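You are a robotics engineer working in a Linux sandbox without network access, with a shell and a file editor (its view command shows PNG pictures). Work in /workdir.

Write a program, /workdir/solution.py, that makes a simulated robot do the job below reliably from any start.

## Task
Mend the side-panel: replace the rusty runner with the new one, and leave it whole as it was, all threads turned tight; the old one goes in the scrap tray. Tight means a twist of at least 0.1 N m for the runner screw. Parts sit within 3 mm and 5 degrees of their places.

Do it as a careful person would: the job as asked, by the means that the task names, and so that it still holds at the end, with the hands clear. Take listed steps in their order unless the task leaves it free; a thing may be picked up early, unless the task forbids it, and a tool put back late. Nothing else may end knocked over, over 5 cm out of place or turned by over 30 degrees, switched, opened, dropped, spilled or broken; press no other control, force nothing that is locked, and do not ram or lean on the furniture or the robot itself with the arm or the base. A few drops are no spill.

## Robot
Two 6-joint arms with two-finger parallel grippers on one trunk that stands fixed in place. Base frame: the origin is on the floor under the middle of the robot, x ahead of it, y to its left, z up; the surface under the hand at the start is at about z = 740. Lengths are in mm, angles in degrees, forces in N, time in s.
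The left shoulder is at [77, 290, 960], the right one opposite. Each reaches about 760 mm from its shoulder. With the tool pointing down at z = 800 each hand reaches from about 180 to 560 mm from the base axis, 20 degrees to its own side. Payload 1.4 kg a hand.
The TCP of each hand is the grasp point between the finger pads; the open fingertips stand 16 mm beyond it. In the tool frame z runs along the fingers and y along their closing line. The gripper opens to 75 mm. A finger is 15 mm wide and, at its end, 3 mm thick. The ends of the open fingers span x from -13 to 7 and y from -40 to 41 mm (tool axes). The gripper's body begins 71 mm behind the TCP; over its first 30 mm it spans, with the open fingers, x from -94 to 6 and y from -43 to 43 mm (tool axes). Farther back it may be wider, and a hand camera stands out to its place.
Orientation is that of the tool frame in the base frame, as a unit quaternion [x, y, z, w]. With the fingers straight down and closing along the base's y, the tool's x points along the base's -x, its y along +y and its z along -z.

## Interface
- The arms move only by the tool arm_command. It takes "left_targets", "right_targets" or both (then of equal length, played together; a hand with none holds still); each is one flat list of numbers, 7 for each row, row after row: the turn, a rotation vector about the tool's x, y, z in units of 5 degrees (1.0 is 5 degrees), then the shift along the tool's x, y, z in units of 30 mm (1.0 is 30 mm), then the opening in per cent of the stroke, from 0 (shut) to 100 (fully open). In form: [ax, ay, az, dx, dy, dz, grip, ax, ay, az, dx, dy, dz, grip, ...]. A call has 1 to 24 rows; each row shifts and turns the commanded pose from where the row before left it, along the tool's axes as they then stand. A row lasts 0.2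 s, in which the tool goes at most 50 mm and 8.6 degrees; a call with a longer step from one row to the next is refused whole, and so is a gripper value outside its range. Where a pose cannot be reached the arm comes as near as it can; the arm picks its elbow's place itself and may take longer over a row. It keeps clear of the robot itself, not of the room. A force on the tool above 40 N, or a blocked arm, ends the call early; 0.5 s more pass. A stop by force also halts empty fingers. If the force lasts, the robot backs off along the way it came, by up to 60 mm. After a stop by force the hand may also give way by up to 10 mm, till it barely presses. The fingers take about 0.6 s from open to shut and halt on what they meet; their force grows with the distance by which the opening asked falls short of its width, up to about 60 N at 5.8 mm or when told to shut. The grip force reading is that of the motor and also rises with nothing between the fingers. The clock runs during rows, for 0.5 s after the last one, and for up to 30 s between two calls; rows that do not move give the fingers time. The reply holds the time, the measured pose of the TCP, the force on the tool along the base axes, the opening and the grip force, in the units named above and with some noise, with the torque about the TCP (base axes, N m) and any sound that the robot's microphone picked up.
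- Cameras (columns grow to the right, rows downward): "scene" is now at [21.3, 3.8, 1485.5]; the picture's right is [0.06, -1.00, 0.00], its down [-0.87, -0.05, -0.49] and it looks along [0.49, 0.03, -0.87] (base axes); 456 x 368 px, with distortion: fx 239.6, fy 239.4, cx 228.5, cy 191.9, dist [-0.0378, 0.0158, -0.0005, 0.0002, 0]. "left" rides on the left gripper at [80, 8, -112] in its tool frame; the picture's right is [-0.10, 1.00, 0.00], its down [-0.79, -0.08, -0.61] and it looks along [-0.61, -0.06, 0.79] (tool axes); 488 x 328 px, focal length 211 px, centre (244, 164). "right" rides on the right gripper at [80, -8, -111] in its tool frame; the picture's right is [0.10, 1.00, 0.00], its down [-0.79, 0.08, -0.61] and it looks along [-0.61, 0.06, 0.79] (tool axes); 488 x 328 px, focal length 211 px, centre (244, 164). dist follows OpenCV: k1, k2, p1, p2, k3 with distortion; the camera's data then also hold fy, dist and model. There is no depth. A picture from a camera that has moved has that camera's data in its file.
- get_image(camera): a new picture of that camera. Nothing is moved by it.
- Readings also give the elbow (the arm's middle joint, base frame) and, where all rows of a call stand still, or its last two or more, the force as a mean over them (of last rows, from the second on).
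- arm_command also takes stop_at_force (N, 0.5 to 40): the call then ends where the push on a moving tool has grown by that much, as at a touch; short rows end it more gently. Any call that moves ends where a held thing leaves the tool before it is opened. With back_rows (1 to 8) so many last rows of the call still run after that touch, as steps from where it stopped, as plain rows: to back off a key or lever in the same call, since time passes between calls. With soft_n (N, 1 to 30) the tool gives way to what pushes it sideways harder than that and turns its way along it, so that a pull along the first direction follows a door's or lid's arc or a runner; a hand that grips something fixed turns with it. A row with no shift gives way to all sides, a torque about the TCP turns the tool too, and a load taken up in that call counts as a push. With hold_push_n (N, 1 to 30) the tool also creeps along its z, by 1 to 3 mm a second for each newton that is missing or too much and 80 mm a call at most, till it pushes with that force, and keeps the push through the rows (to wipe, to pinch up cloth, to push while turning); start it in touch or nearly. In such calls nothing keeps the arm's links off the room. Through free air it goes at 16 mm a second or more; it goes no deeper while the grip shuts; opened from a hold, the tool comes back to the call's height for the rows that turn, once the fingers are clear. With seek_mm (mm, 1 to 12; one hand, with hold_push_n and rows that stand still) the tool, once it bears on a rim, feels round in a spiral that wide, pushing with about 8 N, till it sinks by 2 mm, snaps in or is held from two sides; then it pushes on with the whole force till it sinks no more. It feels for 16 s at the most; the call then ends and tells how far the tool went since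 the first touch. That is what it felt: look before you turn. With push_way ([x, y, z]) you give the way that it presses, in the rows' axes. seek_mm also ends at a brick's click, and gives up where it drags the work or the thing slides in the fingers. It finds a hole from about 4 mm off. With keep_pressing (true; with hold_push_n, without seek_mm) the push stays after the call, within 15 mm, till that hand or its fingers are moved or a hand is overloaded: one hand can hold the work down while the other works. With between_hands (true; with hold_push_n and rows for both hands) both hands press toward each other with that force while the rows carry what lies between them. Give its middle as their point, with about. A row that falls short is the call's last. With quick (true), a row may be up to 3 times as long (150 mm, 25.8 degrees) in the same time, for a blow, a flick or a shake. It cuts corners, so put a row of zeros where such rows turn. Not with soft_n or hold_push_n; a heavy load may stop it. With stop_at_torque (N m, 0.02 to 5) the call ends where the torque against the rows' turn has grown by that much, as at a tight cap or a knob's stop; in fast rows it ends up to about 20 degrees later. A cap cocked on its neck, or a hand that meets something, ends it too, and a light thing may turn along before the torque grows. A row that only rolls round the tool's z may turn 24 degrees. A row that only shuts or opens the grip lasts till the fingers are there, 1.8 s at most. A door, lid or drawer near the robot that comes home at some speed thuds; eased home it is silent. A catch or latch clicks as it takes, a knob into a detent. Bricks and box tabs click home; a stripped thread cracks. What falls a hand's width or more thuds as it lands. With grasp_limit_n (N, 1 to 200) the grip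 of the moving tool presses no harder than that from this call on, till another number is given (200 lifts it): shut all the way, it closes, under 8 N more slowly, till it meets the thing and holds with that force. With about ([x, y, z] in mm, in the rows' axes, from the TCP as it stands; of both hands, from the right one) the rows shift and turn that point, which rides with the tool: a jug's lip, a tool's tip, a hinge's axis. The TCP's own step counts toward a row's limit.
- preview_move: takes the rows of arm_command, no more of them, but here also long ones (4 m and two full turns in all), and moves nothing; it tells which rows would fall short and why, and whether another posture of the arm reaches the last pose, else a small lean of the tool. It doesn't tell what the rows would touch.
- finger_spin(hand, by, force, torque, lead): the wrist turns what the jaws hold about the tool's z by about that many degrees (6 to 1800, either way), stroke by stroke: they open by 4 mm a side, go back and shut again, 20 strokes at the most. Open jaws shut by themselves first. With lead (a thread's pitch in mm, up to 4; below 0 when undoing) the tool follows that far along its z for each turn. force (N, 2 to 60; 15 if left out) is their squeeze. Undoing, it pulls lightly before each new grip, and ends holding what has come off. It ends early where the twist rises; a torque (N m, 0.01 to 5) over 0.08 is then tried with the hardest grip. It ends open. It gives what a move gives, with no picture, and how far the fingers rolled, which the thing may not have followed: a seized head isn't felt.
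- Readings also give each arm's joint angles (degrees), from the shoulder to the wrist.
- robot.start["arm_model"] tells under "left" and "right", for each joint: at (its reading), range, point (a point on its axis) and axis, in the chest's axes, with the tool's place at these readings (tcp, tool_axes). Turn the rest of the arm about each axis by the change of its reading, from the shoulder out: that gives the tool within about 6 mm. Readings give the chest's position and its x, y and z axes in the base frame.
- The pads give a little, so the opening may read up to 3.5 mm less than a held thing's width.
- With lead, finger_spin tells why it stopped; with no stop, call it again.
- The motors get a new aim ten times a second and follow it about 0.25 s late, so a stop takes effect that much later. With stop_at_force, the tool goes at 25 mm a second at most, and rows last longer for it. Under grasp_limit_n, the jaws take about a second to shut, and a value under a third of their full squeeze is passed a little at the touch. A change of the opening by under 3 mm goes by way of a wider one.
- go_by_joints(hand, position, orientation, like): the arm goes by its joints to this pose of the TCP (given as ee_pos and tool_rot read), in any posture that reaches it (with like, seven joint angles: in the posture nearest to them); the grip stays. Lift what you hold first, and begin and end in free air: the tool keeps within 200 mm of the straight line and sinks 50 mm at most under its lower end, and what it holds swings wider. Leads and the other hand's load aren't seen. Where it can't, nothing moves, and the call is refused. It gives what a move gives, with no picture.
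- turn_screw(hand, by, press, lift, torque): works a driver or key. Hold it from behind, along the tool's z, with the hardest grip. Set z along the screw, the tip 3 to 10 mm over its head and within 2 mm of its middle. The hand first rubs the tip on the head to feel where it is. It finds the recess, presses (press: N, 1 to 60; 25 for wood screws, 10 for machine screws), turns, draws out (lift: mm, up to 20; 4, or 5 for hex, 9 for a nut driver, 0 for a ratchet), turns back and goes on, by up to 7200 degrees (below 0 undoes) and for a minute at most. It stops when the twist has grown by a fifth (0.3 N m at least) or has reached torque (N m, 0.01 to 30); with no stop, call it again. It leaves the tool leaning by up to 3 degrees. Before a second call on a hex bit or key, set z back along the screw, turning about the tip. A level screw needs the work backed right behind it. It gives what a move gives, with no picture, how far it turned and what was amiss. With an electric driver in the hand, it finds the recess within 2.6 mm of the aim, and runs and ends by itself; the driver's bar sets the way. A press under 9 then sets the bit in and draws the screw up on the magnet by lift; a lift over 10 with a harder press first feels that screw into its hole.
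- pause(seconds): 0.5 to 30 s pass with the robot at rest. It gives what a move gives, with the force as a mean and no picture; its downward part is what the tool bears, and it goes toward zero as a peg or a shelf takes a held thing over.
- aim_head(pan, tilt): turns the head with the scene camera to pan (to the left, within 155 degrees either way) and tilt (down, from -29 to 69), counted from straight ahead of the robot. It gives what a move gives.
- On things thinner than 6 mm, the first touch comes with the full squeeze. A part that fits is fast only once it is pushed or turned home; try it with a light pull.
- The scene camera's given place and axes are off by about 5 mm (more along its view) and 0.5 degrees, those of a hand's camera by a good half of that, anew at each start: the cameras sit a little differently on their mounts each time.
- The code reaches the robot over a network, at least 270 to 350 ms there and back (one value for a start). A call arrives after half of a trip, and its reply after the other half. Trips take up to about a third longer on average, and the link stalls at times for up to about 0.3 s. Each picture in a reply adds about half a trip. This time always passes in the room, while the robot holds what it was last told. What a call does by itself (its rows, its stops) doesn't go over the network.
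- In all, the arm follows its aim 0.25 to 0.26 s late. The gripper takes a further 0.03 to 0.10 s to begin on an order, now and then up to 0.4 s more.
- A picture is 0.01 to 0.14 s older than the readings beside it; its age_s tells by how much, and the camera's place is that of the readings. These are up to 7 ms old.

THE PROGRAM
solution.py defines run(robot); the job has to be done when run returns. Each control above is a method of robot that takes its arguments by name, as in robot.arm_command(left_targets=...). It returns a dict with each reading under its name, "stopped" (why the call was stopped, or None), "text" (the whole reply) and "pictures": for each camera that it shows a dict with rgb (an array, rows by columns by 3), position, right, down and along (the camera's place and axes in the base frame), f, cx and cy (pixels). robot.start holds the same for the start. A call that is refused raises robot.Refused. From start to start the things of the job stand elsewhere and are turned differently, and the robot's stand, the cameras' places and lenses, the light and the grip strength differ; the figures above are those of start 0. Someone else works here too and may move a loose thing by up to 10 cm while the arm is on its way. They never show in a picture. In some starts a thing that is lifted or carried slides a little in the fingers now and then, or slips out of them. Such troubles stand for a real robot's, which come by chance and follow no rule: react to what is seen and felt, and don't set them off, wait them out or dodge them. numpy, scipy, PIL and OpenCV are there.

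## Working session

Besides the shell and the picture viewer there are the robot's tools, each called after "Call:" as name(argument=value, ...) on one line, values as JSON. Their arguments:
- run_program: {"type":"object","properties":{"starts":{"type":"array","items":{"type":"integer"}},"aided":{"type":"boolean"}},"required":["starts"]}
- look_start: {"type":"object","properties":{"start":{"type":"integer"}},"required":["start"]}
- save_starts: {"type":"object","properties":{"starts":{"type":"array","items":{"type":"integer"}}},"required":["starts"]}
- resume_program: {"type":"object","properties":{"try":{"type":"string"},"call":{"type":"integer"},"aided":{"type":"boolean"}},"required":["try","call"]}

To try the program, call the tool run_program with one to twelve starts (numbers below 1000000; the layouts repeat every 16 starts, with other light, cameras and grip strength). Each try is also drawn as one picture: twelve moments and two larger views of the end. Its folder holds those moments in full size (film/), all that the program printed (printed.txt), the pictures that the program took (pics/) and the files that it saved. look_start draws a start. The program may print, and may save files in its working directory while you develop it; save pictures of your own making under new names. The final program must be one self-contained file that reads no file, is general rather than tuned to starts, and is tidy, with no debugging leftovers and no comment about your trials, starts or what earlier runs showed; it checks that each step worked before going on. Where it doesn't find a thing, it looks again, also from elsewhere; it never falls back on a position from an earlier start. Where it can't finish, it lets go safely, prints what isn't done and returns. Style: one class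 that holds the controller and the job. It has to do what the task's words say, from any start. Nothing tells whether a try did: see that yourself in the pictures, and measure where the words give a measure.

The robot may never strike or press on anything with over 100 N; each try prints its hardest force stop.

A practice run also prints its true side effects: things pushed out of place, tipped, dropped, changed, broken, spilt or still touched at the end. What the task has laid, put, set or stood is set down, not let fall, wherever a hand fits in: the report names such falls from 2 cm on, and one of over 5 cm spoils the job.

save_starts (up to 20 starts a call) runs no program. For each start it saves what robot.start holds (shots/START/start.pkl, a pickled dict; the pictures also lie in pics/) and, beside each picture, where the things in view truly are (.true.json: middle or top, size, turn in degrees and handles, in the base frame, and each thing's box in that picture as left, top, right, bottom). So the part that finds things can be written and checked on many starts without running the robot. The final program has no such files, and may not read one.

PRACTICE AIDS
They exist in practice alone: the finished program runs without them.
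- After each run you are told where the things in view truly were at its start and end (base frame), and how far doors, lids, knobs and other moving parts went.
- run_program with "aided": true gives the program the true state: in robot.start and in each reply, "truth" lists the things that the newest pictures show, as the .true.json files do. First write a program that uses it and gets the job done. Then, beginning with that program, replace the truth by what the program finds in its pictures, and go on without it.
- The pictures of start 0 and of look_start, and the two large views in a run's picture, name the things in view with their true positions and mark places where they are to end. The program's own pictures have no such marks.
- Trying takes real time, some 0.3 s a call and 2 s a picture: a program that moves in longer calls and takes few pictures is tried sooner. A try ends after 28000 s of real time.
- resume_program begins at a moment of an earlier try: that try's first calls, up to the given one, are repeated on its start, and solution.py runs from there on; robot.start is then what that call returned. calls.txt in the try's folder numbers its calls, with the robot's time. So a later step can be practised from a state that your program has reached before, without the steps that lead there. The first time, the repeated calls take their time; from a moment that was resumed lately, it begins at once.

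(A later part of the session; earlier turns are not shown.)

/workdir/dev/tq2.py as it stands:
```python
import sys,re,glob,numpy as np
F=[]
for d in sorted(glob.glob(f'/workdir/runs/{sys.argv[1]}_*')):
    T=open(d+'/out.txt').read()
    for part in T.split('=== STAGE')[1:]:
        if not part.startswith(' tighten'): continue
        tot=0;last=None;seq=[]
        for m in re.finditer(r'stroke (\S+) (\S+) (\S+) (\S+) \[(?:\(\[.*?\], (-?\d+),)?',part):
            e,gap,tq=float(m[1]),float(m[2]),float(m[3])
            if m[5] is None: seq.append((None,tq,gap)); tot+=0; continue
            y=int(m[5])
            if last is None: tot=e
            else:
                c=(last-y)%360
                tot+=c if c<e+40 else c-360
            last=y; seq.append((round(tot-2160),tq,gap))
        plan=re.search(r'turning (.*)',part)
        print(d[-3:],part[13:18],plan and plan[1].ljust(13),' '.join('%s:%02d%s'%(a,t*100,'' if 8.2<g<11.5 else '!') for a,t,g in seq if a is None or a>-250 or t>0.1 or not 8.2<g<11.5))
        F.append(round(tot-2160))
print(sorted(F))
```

```bash
cd /workdir; python3 dev/tq2.py 030 | cut -c1-210; awk '/STAGE tighten the first/,0' runs/030_start109/out.txt | grep -v " lag " | cut -c1-170 | head -70
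```

```text
101 first right 14 100  -168:-1 26:24 41:32 88:37 89:35 95:28
101 secon right 14 100  -158:02 43:21 98:19 99:17 101:25 103:26
101 third left 14 100   -209:09 -9:04 45:00! 109:06 115:01! 119:-4! 122:-4! 125:-1! 128:23 130:22 131:28 132:21 133:21
102 first right 14 100  -204:02 -5:07 13:-3! 54:28 87:16 89:26 91:21 95:14
102 secon right 14 100  -167:05 31:06 71:35 76:30 82:19 88:12 89:04! 89:09 90:-1! 90:28
102 third left 14 100   -174:04 24:11 97:28 100:26 102:24 105:20
103 first right 14 100  -171:03 30:15 91:22 105:28 107:15 108:31
103 secon left 14 90    -169:05 13:11 84:11 90:24 97:27 99:30
103 third left 14 90    -182:02 0:07 84:18 84:28 103:11 106:09 107:31 112:21 114:28
106 first right 23 50   -1370:11 -208:07 -108:04 -8:08 37:27 40:11 41:27 77:35 78:31 78:34 78:32 78:28 78:31
106 secon left 14 100   -161:02 38:21 84:23 85:32 85:28 85:28
106 third left 14 100   -166:01 30:21 114:26 117:22 117:22 118:20
109 first right 14 100  -170:04 27:24 54:16 59:-1! 73:35 76:-7! 78:-8! 89:10 91:02!
111 first right 14 100  -88:-1 76:21 93:15 98:18 102:27 107:22
111 secon right 14 100  -248:02 -52:04 70:27 71:28 99:20 103:20 104:27
111 third right 14 100  -216:03 -28:03 82:34 92:28 98:25 99:30 100:10 104:21
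122 first right 23 50   -202:04 -103:06 -4:05 32:26 36:26 37:30 38:35 38:33 39:00! 39:30 40:28 41:25 43:26
122 secon left 14 100   -170:04 23:12 77:20 77:-4! 93:11 93:12 94:24
122 third left 14 100   -161:05 39:11 108:15 108:-2! 110:21 114:14 116:21
125 first right 14 100  -174:06 25:16 80:27 85:31 85:26 87:32
125 secon right 14 70   -1882:11 -208:02 -67:07 53:30 75:18 77:14 80:26 80:17 80:22 80:16
125 third left 18 50    -206:02 -134:05 -64:04 25:14 34:19 34:05! 35:13 35:07 35:28 36:32 37:24 37:25 37:25 45:15 45:14 45:16
141 first right 14 100  -167:-2 23:28 34:11 35:10 35:-4! 66:17 84:20 86:28
141 secon right 14 70   -223:06 -84:03 43:23 79:24 88:35 89:30 89:30 91:31 91:26
141 third left 18 50    -165:05 -66:06 31:11 91:19 93:17 96:22 98:13
t74 first right 23 50   -183:05 -84:05 16:14 38:21 61:24 62:16 79:20 79:23 85:20 85:22 85:16
t74 secon left 14 100   -186:04 15:11 97:18 97:07 98:15 100:09 101:23 103:32
t74 third left 14 100   -133:02 48:22 48:-4! 96:14 95:16 95:14 106:17
t77 first right 14 100  -173:-1 21:18 89:14 90:24 90:22 91:21
t77 secon right 14 70   -212:03 -73:06 34:24 35:-3! 74:26 74:27 75:27 80:14 81:15 82:16
t77 third left 18 50    -232:03 -138:03 -42:01 35:21 38:02! 67:31 67:25 67:19 67:27 67:26 67:21 67:21 67:25
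t97 first right 14 100  -179:05 22:10 95:19 99:28 103:28 106:28 108:30
t97 secon right 14 100  -170:02 32:12 91:31 96:38 99:32 101:28
t97 third left 14 100   -159:04 39:19 96:31 104:25 106:32 107:28
[43, 45, 67, 78, 80, 82, 85, 85, 86, 87, 90, 91, 91, 91, 94, 95, 95, 98, 99, 101, 103, 103, 104, 104, 105, 106, 107, 107, 108, 108, 114, 116, 118, 133]
#390 t=807 === STAGE tighten the first screw
#390 t=807 turning right 14 100
#395 t=823   settled 1 0.78
#398 t=829 stroke 199 9.7 0.05 864 [([-25, -85, 31], 96, 0)]
#399 t=833    back [-0.22  3.47 -0.95] -3.2 [ 0.06 -1.04  0.  ] True
#401 t=836 stroke 199 9.4 0.07 864 [([-25, -85, 30], -101, 0)]
#402 t=839    back [ 0.64  1.65 -0.75] -1.2 [-0.13 -1.54  0.  ] True
#404 t=843 stroke 199 9.4 0.01 864 [([-25, -85, 30], 60, 0)]
#405 t=847    back [-0.11  1.38 -0.75] -1.3 [-0.1  -1.95  0.  ] True
#407 t=851 stroke 199 9.4 0.06 864 [([-25, -85, 29], -141, 0)]
#408 t=854    back [ 0.14  2.08 -0.68] -1.8 [-0.14 -2.58  0.  ] True
#410 t=858 stroke 199 9.4 0.04 864 [([-25, -85, 29], 23, 0)]
#411 t=860    back [ 2.02  1.06 -0.01] 0.0 [-0.74 -2.9   0.  ] True
#413 t=864 stroke 199 9.4 0.07 864 [([-25, -85, 28], -177, 0)]
#414 t=868    back [-0.61  0.74 -0.66] -0.9 [-0.56 -3.12  0.  ] True
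#416 t=872 stroke 199 9.4 0.07 864 [([-25, -85, 28], -15, 0)]
#417 t=876    back [ 0.15  0.5  -0.74] -0.4 [-0.61 -3.27  0.  ] True
#419 t=880 stroke 199 9.7 0.02 864 [([-25, -85, 27], 146, 0)]
#420 t=883    back [-0.16 -0.49 -0.93] 0.4 [-0.56 -3.12  0.  ] True
#422 t=887 stroke 199 9.0 -0.02 864 [([-25, -85, 26], -56, 0)]
#423 t=890    back [ 1.01  0.33 -0.48] 0.2 [-0.86 -3.22  0.  ] True
#425 t=894 stroke 199 9.0 0.04 864 [([-25, -85, 26], 105, 0)]
#426 t=897    back [-0.28  1.1  -0.67] -1.1 [-0.78 -3.55  0.  ] True
#428 t=901 stroke 198 9.0 0.24 864 [([-25, -85, 25], -92, 0)]
#429 t=904    back [ 0.27  0.96 -0.83] -0.7 [-0.86 -3.84  0.  ] True
#431 t=908 stroke 198 9.0 0.16 666 [([-25, -85, 25], -119, 0)]
#432 t=911    back [-0.34 -5.24 -1.15] 4.5 [-0.75 -2.34  0.  ] True
#434 t=915 STOPPED stopped in row 7 (right hand): the held thing left the tool; the commanded pose is now the measured one
#434 t=915 stroke 102 0.0 -0.01 468 [([-25, -85, 25], -124, 0)]
#437 t=926 MOVED oak side-panel [540.0, -70.0, 767.0] [540.0, -71.0, 772.0]
#439 t=928 look r 173/484 w2 False [-0.1 -1.  -9. ]
#441 t=936   settled 2 0.46
#444 t=942 stroke 197 9.2 0.35 468 [([-25, -86, 35], -138, 2)]
#445 t=945    back [-2.28  3.4   8.55] -4.1 [-0.07 -3.36  0.  ] False
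#447 t=947 look r 167/490 w2 False [-0.2 -0.6 -9.7]
#448 t=953   settled 1 0.67
#451 t=958 stroke 199 7.1 -0.07 271 [([-25, -86, 35], -141, 2)]
#457 t=971 look r 173/485 w2 False [ 0.3 -0.8 -9.6]
#459 t=979   settled 2 1.19
#462 t=984 stroke 199 7.1 -0.08 271 [([-25, -86, 35], -143, 2)]
#468 t=997 look r 211/544 w2 False [ 0.1 -0.7 -9. ]
#469 t=1002   settled 1 0.87
#472 t=1008 stroke 198 9.0 0.1 271 [([-25, -86, 35], -154, 2)]
#473 t=1011    back [-3.47 -0.3   8.39] -1.4 [ 0.97 -3.27  0.  ] False
#475 t=1014 look r 208/537 w2 False [  0.4  -0.7 -10. ]
#476 t=1019   settled 1 0.71
#479 t=1025 STOPPED stopped in row 8 (right hand): the held thing left the tool; the commanded pose is now the measured one
#479 t=1025 stroke 181 0.0 0.02 271 [([-25, -85, 35], -156, 2)]
#484 t=1040 look r 188/534 w2 False [ -0.2  -0.1 -10.9]
#484 t=1040 PRINT Could not tighten the first screw: the jig and the panel no longer look as they should.
#484 t=1040 WITHDRAW None
#487 t=1050 turning right 14 100
#490 t=1057 look r 179/487 w2 False [ 2.6 -0.3 -9.8]
#490 t=1057 PRINT Could not tighten the first screw: the jig and the panel no longer look as they should.
#490 t=1057 WITHDRAW None
#493 t=1067 turning right 14 100
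#496 t=1075 look r 197/540 w2 False [ 0.  -1.  -8.1]
#496 t=1075 PRINT Could not tighten the first screw: the jig and the panel no longer look as they should.
#496 t=1075 WITHDRAW None
#499 t=1085 KEEP
#499 t=1085 PRINT Not done: tighten the first screw, tighten the second screw, tighten the third screw, take the hands away.
#499 t=1085 PRINT real s 1617
```

```bash
cd /workdir && awk '/STAGE tighten the second/,0' runs/030_start141/out.txt | grep -v " lag " | cut -c1-170 | head -110
```

```text
#470 t=989 === STAGE tighten the second screw
#470 t=989 turning right 14 70
#478 t=1012   settled 5 2.11
#481 t=1017 stroke 138 9.4 0.06 864 [([-25, 10, 31], -108, 0)]
#482 t=1020    back [-1.01  1.24 -1.11] -1.4 [ 0.3  -0.37  0.  ] True
#484 t=1023 stroke 139 9.4 0.06 864 [([-25, 10, 31], 117, 0)]
#485 t=1026    back [-0.8  -0.12 -0.9 ] 0.0 [ 0.54 -0.34  0.  ] True
#487 t=1029 stroke 138 9.4 0.07 864 [([-25, 10, 30], -22, 0)]
#488 t=1032    back [-0.68 -0.2  -1.07] 0.1 [ 0.75 -0.27  0.  ] True
#490 t=1035 stroke 139 9.4 0.04 864 [([-25, 10, 30], -159, 0)]
#491 t=1037    back [ 0.19  1.02 -0.71] -1.0 [ 0.69 -0.58  0.  ] True
#493 t=1041 stroke 139 9.4 0.05 864 [([-25, 10, 30], 64, 0)]
#494 t=1043    back [-0.67 -0.14 -1.19] 0.0 [ 0.89 -0.54  0.  ] True
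#496 t=1047 stroke 139 9.4 0.02 864 [([-25, 10, 29], -76, 0)]
#497 t=1049    back [ 0.33  0.24 -0.93] -0.2 [ 0.79 -0.61  0.  ] True
#499 t=1052 stroke 138 9.4 0.05 864 [([-25, 10, 29], 149, 0)]
#500 t=1055    back [ 0.11 -0.28 -1.01] 0.3 [ 0.76 -0.53  0.  ] True
#502 t=1058 stroke 139 9.4 0.08 864 [([-25, 10, 28], 10, 0)]
#503 t=1061    back [-0.65 -1.1  -1.08] 1.0 [ 0.95 -0.2   0.  ] True
#505 t=1064 stroke 139 9.6 0.0 864 [([-25, 10, 28], -130, 0)]
#506 t=1067    back [ 0.23 -0.88 -0.88] 0.9 [0.88 0.06 0.  ] True
#508 t=1070 stroke 139 9.6 0.02 864 [([-25, 10, 28], 92, 0)]
#509 t=1072    back [ 0.87 -0.65 -1.01] 0.8 [0.62 0.26 0.  ] True
#511 t=1076 stroke 139 9.4 0.0 864 [([-25, 10, 27], -49, 0)]
#512 t=1078    back [ 0.13  0.72 -0.52] -0.7 [0.58 0.05 0.  ] True
#514 t=1082 stroke 139 9.4 0.03 864 [([-25, 10, 27], 172, 0)]
#515 t=1084    back [-0.37 -0.55 -1.19] 0.5 [0.69 0.21 0.  ] True
#517 t=1088 stroke 139 9.4 0.07 864 [([-25, 10, 26], 32, 0)]
#518 t=1090    back [ 0.88  0.29 -0.91] -0.2 [0.43 0.12 0.  ] True
#520 t=1094 stroke 139 9.0 0.06 864 [([-25, 10, 26], -107, 0)]
#521 t=1097    back [ 0.27 -0.29 -1.1 ] 0.3 [0.35 0.21 0.  ] True
#523 t=1100 stroke 138 9.0 0.03 864 [([-25, 10, 26], 114, 0)]
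#524 t=1103    back [ 0.39 -0.42 -1.11] 0.5 [0.23 0.34 0.  ] True
#526 t=1107 stroke 138 9.0 0.23 864 [([-25, 10, 25], -13, 0)]
#527 t=1109    back [-1.2  -0.06 -1.17] -0.1 [0.59 0.35 0.  ] True
#529 t=1112 stroke 138 9.1 0.24 726 [([-25, 10, 25], -49, 0)]
#530 t=1115    back [-0.03  0.57 -1.11] -0.6 [0.6  0.18 0.  ] True
#532 t=1118 stroke 138 9.0 0.35 589 [([-25, 10, 25], -58, 0)]
#533 t=1120    back [ 1.19 -0.49 -0.72] 0.7 [0.24 0.33 0.  ] True
#535 t=1124 stroke 138 9.0 0.3 451 [([-25, 10, 25], -59, 0)]
#536 t=1126    back [-1.15 -1.14 -0.95] 1.0 [0.58 0.67 0.  ] True
#538 t=1130 stroke 137 9.0 0.3 313 [([-25, 10, 25], -59, 0)]
#539 t=1132    back [ 0.16  0.45 -1.11] -0.4 [0.54 0.54 0.  ] True
#541 t=1136 stroke 137 9.1 0.31 176 [([-25, 10, 25], -61, 0)]
#542 t=1138    back [ 2.32  0.95 -0.38] -0.6 [-0.16  0.25  0.  ] True
#544 t=1142 stroke 137 9.1 0.26 39 [([-25, 10, 25], -61, 0)]
#545 t=1143 KEEP
#545 t=1143 === STAGE tighten the third screw
#545 t=1143 turning left 18 50
#553 t=1166   settled 4 0.54
#556 t=1171 stroke 99 9.4 0.07 864 [([-25, 105, 31], -101, 0)]
#557 t=1173    back [ 8.2   0.9  -0.43] -8.0 [-1.5  -0.27  0.  ] False
#560 t=1180   settled 1 1.0
#563 t=1185 stroke 99 9.4 0.08 864 [([-25, 105, 31], 174, 0)]
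#564 t=1187    back [ 8.01  2.09 -0.57] -8.3 [-3.  -0.9  0. ] False
#567 t=1194   settled 1 0.87
#570 t=1199 stroke 99 9.4 0.06 864 [([-25, 105, 31], 87, 0)]
#571 t=1201    back [ 7.66  0.61 -0.15] -7.4 [-4.5  -1.08  0.  ] False
#574 t=1207   settled 1 0.89
#577 t=1212 stroke 99 9.4 0.07 864 [([-25, 105, 30], 1, 0)]
#578 t=1215    back [ 6.94 -0.12  0.04] -6.5 [-6.   -1.04  0.  ] False
#581 t=1221   settled 1 0.64
#584 t=1226 stroke 99 9.4 0.05 864 [([-25, 105, 30], -95, 0)]
#585 t=1229    back [6.13 0.02 0.32] -5.8 [-7.5  -1.05  0.  ] False
#590 t=1241   settled 3 0.34
#593 t=1246 stroke 99 9.4 0.05 864 [([-25, 105, 30], 173, 0)]
#594 t=1248    back [ 5.11 -0.8  -0.1 ] -4.6 [-9.   -0.81  0.  ] False
#597 t=1255   settled 1 0.57
#600 t=1260 stroke 99 9.4 0.03 864 [([-25, 105, 30], 75, 0)]
#601 t=1262    back [ 0.9   2.58 -0.12] -1.7 [-9.27 -1.58  0.  ] True
#603 t=1265 stroke 100 9.4 0.06 864 [([-25, 105, 29], -24, 0)]
#604 t=1268    back [2.3  1.79 0.02] -2.8 [-9.96 -2.12  0.  ] True
#606 t=1271 stroke 100 9.6 0.05 864 [([-25, 105, 29], -123, 0)]
#607 t=1274    back [-0.09  1.    0.08] -0.2 [-9.93 -2.42  0.  ] True
#609 t=1277 stroke 100 9.4 0.02 864 [([-25, 105, 29], 139, 0)]
#610 t=1280    back [-2.14  1.14 -0.5 ] 1.6 [-9.29 -2.76  0.  ] True
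#612 t=1283 stroke 100 9.4 0.06 864 [([-25, 105, 29], 39, 0)]
#613 t=1286    back [-6.06 -0.08 -0.2 ] 5.7 [-7.79 -2.74  0.  ] False
#616 t=1292   settled 1 0.77
#619 t=1297 stroke 99 9.4 0.09 864 [([-25, 105, 28], -60, 0)]
#620 t=1300    back [ 2.34 -0.31 -1.22] -2.1 [-8.49 -2.65  0.  ] True
#622 t=1303 stroke 100 9.4 0.03 864 [([-25, 105, 28], -156, 0)]
#623 t=1305    back [ 2.72  0.42 -0.93] -2.7 [-9.31 -2.77  0.  ] True
#625 t=1308 stroke 100 9.4 0.03 864 [([-25, 105, 28], 114, 0)]
#626 t=1311    back [-0.82  0.82 -1.06] 0.5 [-9.06 -3.02  0.  ] True
#628 t=1314 stroke 100 9.4 0.06 864 [([-25, 105, 28], 20, 0)]
#629 t=1316    back [-0.29  0.61 -1.04] 0.1 [-8.98 -3.2   0.  ] True
#631 t=1320 stroke 99 9.6 0.06 864 [([-25, 105, 27], -78, 0)]
#632 t=1322    back [ 2.23 -1.34 -1.03] -1.7 [-9.64 -2.8   0.  ] True
#634 t=1325 stroke 100 9.6 0.06 864 [([-25, 105, 27], -171, 0)]
#635 t=1328    back [-0.67  0.68 -0.83] 0.4 [-9.44 -3.    0.  ] True
#637 t=1331 stroke 99 9.4 0.06 864 [([-25, 105, 27], 95, 0)]
#638 t=1333    back [-0.64  1.26 -1.12] 0.2 [-9.25 -3.38  0.  ] True
#640 t=1336 stroke 100 9.4 0.04 864 [([-25, 105, 26], 1, 0)]
#641 t=1339    back [-2.47 -1.38 -0.85] 2.8 [-8.51 -2.97  0.  ] True
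#643 t=1342 stroke 100 9.0 0.02 864 [([-25, 105, 26], -101, 0)]
#644 t=1345    back [-3.45  0.4  -1.32] 3.1 [-7.48 -3.09  0.  ] True
#646 t=1348 stroke 99 9.1 0.05 864 [([-25, 105, 26], 163, 0)]
#647 t=1350    back [ 4.16 -1.38 -1.06] -3.5 [-8.73 -2.68  0.  ] True
#649 t=1353 stroke 100 9.4 0.06 864 [([-25, 105, 26], 64, 0)]
#650 t=1356    back [ 10.48 -10.28   0.72] -6.4 [-10.23  -1.18   0.  ] False
#651 t=1359 MOVED oak side-panel [540.0, -70.0, 766.0] [538.0, -69.0, 773.0]
#652 t=1359 look l 197/542 w2 False [ 1.   0.3 -3.6]
#656 t=1372   settled 4 1.04
#659 t=1377 stroke 99 8.6 0.11 864 [([-28, 105, 37], -33, 2)]
#660 t=1379    back [  8.2  -13.83  10.84] -3.1 [-11.73   0.32   0.  ] False
#661 t=1382 MOVED oak side-panel [539.0, -69.0, 773.0] [539.0, -70.0, 778.0]
#662 t=1382 look l 181/556 w2 False [-0.2 -1.  -0.2]
#663 t=1387 MOVED oak side-panel [539.0, -70.0, 778.0] [539.0, -69.0, 773.0]
#666 t=1395   settled 4 0.78
```

```bash
cd /workdir; cat src/f_screws.py; ls runs | tail -5; ls runs/030* | head -30
```

```text
    # ------------------------------------------------------------------ screws

    def pinching(self, hand, hole, lean, turn=0, out=0.0):
        """The pose with the fingertips on the surface, either side of a hole."""
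        return placed(pointing(self.bearing(hand, hole) + turn, lean), pinch_point(lean, out), hole)

    def plan_turning(self, hole):
        """The hand, its lean and the half stroke for the screw in a hole; long strokes and upright fingers are best."""
        ways = sorted(product(range(100, 39, -10), (14, 18, 23, 28)), key=lambda way: 5 * way[1] - way[0])
        for least, (half, lean) in product((8, 0, -5), ways):
            margins = {hand: self.ease(hand, [self.pinching(hand, hole, lean, turn) for turn in (-half, 0, half)])
                       for hand in HANDS}
            if max(margins.values()) > least:
                return max(margins, key=margins.get), lean, half
        raise Failed("a screw is out of reach")

    def plan_carrying(self, holes):
        """The hand and the one lean with which it reaches all these holes; a held screw keeps its tilt."""
        plans = []
        for hand, lean in product(HANDS, range(14, 42, 3)):
            poses = [raised(self.pinching(hand, hole, lean), height) for hole in holes for height in (0, 45)]
            plans.append((min(self.ease(hand, poses), 14) - lean / 5, hand, lean))
        return max(plans)[1:]

    def straddle(self, hand, pose, point, height=0):
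        """Brings the open fingers down on either side of a screw, onto the surface or to a height over it."""
        if np.linalg.norm(apart(inv(pose) @ self.tool(hand))) > 25:
            self.go_over(hand, pose, 20)
        self.approach(hand, raised(pose, 22))
        self.look(hand)
        self.settle(hand, raised(pose, 13), point, 1.2)
        self.sink(hand, raised(pose, 13), 13 - height if height else 16)

    def has_screw(self, hand):
        return 8.2 < self.gap(hand) < 11.5

    def turn_screw(self, hole, way, turns):
        """Turns a screw with the fingertips by so many turns, out (way 1) or in (-1).

        Going in, only those strokes count that end on the seated head with more than the twist asked:
        the pads then slip, and each facet of the head that they pass draws the screw a little tighter.
        """
        hand, lean, half = self.plan_turning(hole)
        self.say("turning", hand, lean, half)
        left, idle = 360 * turns, 360 * (self.screws[hole] + 5)
        fix, trim, ready, misses = np.zeros(3), 0, False, 0
        while misses < 5 and idle > 0:
            out = self.screws[hole]
            point, first = pinch_point(lean, out), self.pinching(hand, hole, lean, -way * half, out)
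            angle, done = min(2 * half, left + 15) if way > 0 else 2 * half - trim, 0
            stroke = [raised(self.pinching(hand, hole, lean, way * (turn - half), out), -6)
                      for turn in np.linspace(0, angle, int(angle / 25) + 2)]
            if not ready:
                self.straddle(hand, first, point)
            self.squeeze(hand, 0)
            if self.has_screw(hand):
                before = self.tool(hand)
                self.follow(hand, stroke[1:], quick=True)
                done = wrap(way * yaw_of(self.tool(hand) @ inv(before)) - half) + half
            self.say("stroke", round(done), self.gap(hand), self.ft(hand)[1][2], round(left), self.screws_true(hole))
            misses = 0 if done > 10 and self.has_screw(hand) else misses + 1
            if not misses:
                self.screws[hole] = float(np.clip(out + way * done / 360, 0, TURNS))
                if way > 0 or (self.screws[hole] < 1 and self.now[hand + "_wrist_torque"][2] > TIGHT):
                    left -= done
                else:                   # the twist that is read depends on where on a facet the stroke ends
                    idle, trim = idle - done, (trim + 17) % 45 * (out == 0)
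            if left <= 0:
                self.squeeze(hand, 20)
                return
            if misses or (lean > 20 and self.screws[hole] < 1):     # leaning fingers catch a low head only from above
                self.release(hand, 20, (10, 25))
                ready = False
                continue
            back = stroke[:max(1, round(done / angle * (len(stroke) - 1)))][::-1]
            back = [flat(*fix * (k + 1) / len(back)) @ pose for k, pose in enumerate(back)]
            stopped = self.follow(hand, back, 20, quick=True)
            miss = carry(self.tool(hand), point) - hole
            fix[:2] -= 0.3 * np.clip(miss[:2], -5, 5)
            along = miss @ flat(0, 0, 0, yaw_of(first))[:3, 0]
            ready = not stopped and miss[2] < 1.2 + self.screws[hole] / 2 and abs(along) < 4.5
            self.say("   back", miss, round(along, 1), fix, ready)
        raise Slipped("the fingers keep losing a screw's head" if misses else "a screw does not come tight")

    def undo_screw(self, hole):
        try:
            self.turn_screw(hole, 1, TURNS + 0.35 - self.screws[hole])
        except Slipped:                 # one that is all but out may have toppled, and is then looked for
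            if self.screws[hole] < TURNS - 1:
                raise

    def tighten_screw(self, hole, spare):
        """Turns a screw home till it is tight; if it isn't in its hole, it is first fetched."""
        self.move_screw(spare, hole)
        try:
            self.turn_screw(hole, -1, 2.4)
        except Slipped:
            del self.screws[hole]
            raise

    def rehearse(self, hand, pose):
        """Tries with empty fingers how the arm comes to rest over a pose, so that a screw need not hang there long.

        Gives what is known of the arm in that posture, and how its lag changes when it rises.
        """
        self.go_over(hand, pose, 20)
        for height in (22, 14, 14):
            self.approach(hand, raised(pose, height))
            self.look(hand)
        known = self.state.copy(), self.spread.copy(), dict(self.seen_at), dict(self.rested), dict(self.lag)
        self.follow(hand, [raised(pose, height) for height in (24, 34, 44, 49)], lag=self.lag[hand])
        return known, self.trailing(hand) - self.lag[hand]

    def take_screw(self, hand, lean, hole, rising):
        """Draws a loose screw from its hole; gives the pose of its tip in the tool's frame, or None if it holds.

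        The pull stays under the panel's weight; a screw that hangs on its last thread is turned meanwhile.
        """
        for _ in range(3):
            self.straddle(hand, self.pinching(hand, hole, lean), pinch_point(lean), 0.3)
            self.squeeze(hand, 0)
            if self.has_screw(hand):
                break
            self.squeeze(hand, 20)
        else:
            del self.screws[hole]
            raise Slipped("a screw is not in its hole")
        self.look(hand)
        first, middle, height = self.tool(hand), flat(*hole, self.bearing(hand, hole)), 7
        self.say("pinch", carry(first, pinch_point(lean)) - hole, self.gap(hand), self.ft(hand)[0], self.screws_true(hole), rising)
        poses = [middle @ flat(0, 0, 0, turn) @ inv(middle) @ first for turn in (15, 30, 45, 60)]
        poses = [first, first] + [pose for pose in poses if self.ease(hand, [pose]) > 0]
        out = self.screws.pop(hole)
        self.laden.add(hand)
        for pose in poses + poses[-1:]:
            self.follow(hand, [raised(pose, height - 2), raised(pose, height)], lag=self.lag[hand] + rising)
            pull = -self.force(hand)[2]
            self.say("pulled", height, (self.tool(hand) - first)[:3, 3], self.gap(hand), self.ft(hand)[0], self.screws_true(hole))
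            if self.tool(hand)[2, 3] - first[2, 3] > 3.5 and pull < 3.4:
                return inv(first) @ raised(middle, out - SHANK)
            height += np.clip(2 * (3.4 - pull), -3, 5)
        self.laden.remove(hand)
        self.screws[hole] = out
        self.follow(hand, [raised(poses[-1], down) for down in np.linspace(height, -3, 6)], lag=self.lag[hand])
        self.squeeze(hand, 20)
        return None

    def put_screw(self, hand, pose, tip, hole, pecks):
        """Feels the held screw into a hole, from just over the pose that has its tip there, and lets it go.

        Tells whether it was felt to go in.
        """
        surface, attempt = 0.4, 0
        for peck in range(pecks):
            angle, radius = 2.4 * attempt, 0.6 * np.sqrt(attempt)
            hover = flat(radius * np.cos(angle), radius * np.sin(angle), 7.6 + surface) @ pose
            if peck % 4 == 2:
                self.look(hand)
            for _ in range(2):
                if np.linalg.norm((carry(self.tool(hand), tip) - carry(hover, tip)) * (1, 1, 0.2)) > 0.9:
                    self.approach(hand, hover)
            before = carry(self.tool(hand), tip) - hole  # DEV
            self.sink(hand, hover, 17)
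            depth = carry(self.tool(hand), tip)[2] - hole[2]
            self.say("peck", attempt, before, carry(self.tool(hand), tip) - hole, self.gap(hand), self.ft(hand)[0], self.screws_true(hole))
            went_in = depth < surface - 2.7
            if went_in or not self.has_screw(hand):
                break
            attempt += 1
            if depth > surface + 1.8:       # the screw has slid down in the fingers
                surface, attempt = depth, 0
        went_in = went_in and self.has_screw(hand)
        self.release(hand, 20, (10, 25))
        self.say("let go", self.screws_true(hole), self.true("runner"))
        return went_in

    def move_screw(self, source, target):
        """Takes a loose screw from the panel to the stand or back, and fetches it again if it falls."""
        spare, near = source if source in STAND_HOLES else target, np.array(target)
        for _ in range(12):
            if target in self.screws:
                return
            if source not in self.screws:
                source = self.rescue(near, spare)
                continue
            hand, lean = self.plan_carrying([source, target])
            self.say("move", hand, lean)
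            known, rising = self.rehearse(hand, self.pinching(hand, target, lean))
            try:
                tip = self.take_screw(hand, lean, source, rising)
                if tip is not None:
                    self.state, self.spread, self.seen_at, self.rested, self.lag = known
                    pose = flat(*target, self.bearing(hand, target)) @ inv(tip)
                    self.approach(hand, raised(pose, 8), [self.lifted(hand, 64), raised(pose, 64 - target[2])])
                    if self.put_screw(hand, pose, tip[:3, 3], target, 16):
                        self.screws[target] = loose_in(target)
                elif source in PANEL_HOLES:
                    self.turn_screw(source, 1, 1)
            except Slipped as slip:
                print(f"Looking for a screw: {slip}.")
            near = carry(self.tool(hand), PAD)
        raise Failed("a screw could not be taken from its hole to the next")
030_start125
030_start141
030_start74
030_start77
030_start97
runs/030_start101:
calls.txt
film
film.png
keep101.pkl
keep144.pkl
keep165.pkl
keep17.pkl
keep191.pkl
keep213.pkl
keep234.pkl
keep265.pkl
keep305.pkl
keep327.pkl
keep350.pkl
keep401.pkl
keep452.pkl
keep566.pkl
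keep569.pkl
keep60.pkl
log.pkl
out.txt
pics
printed.txt
solution.py
views.pkl

runs/030_start102:
calls.txt
film
```

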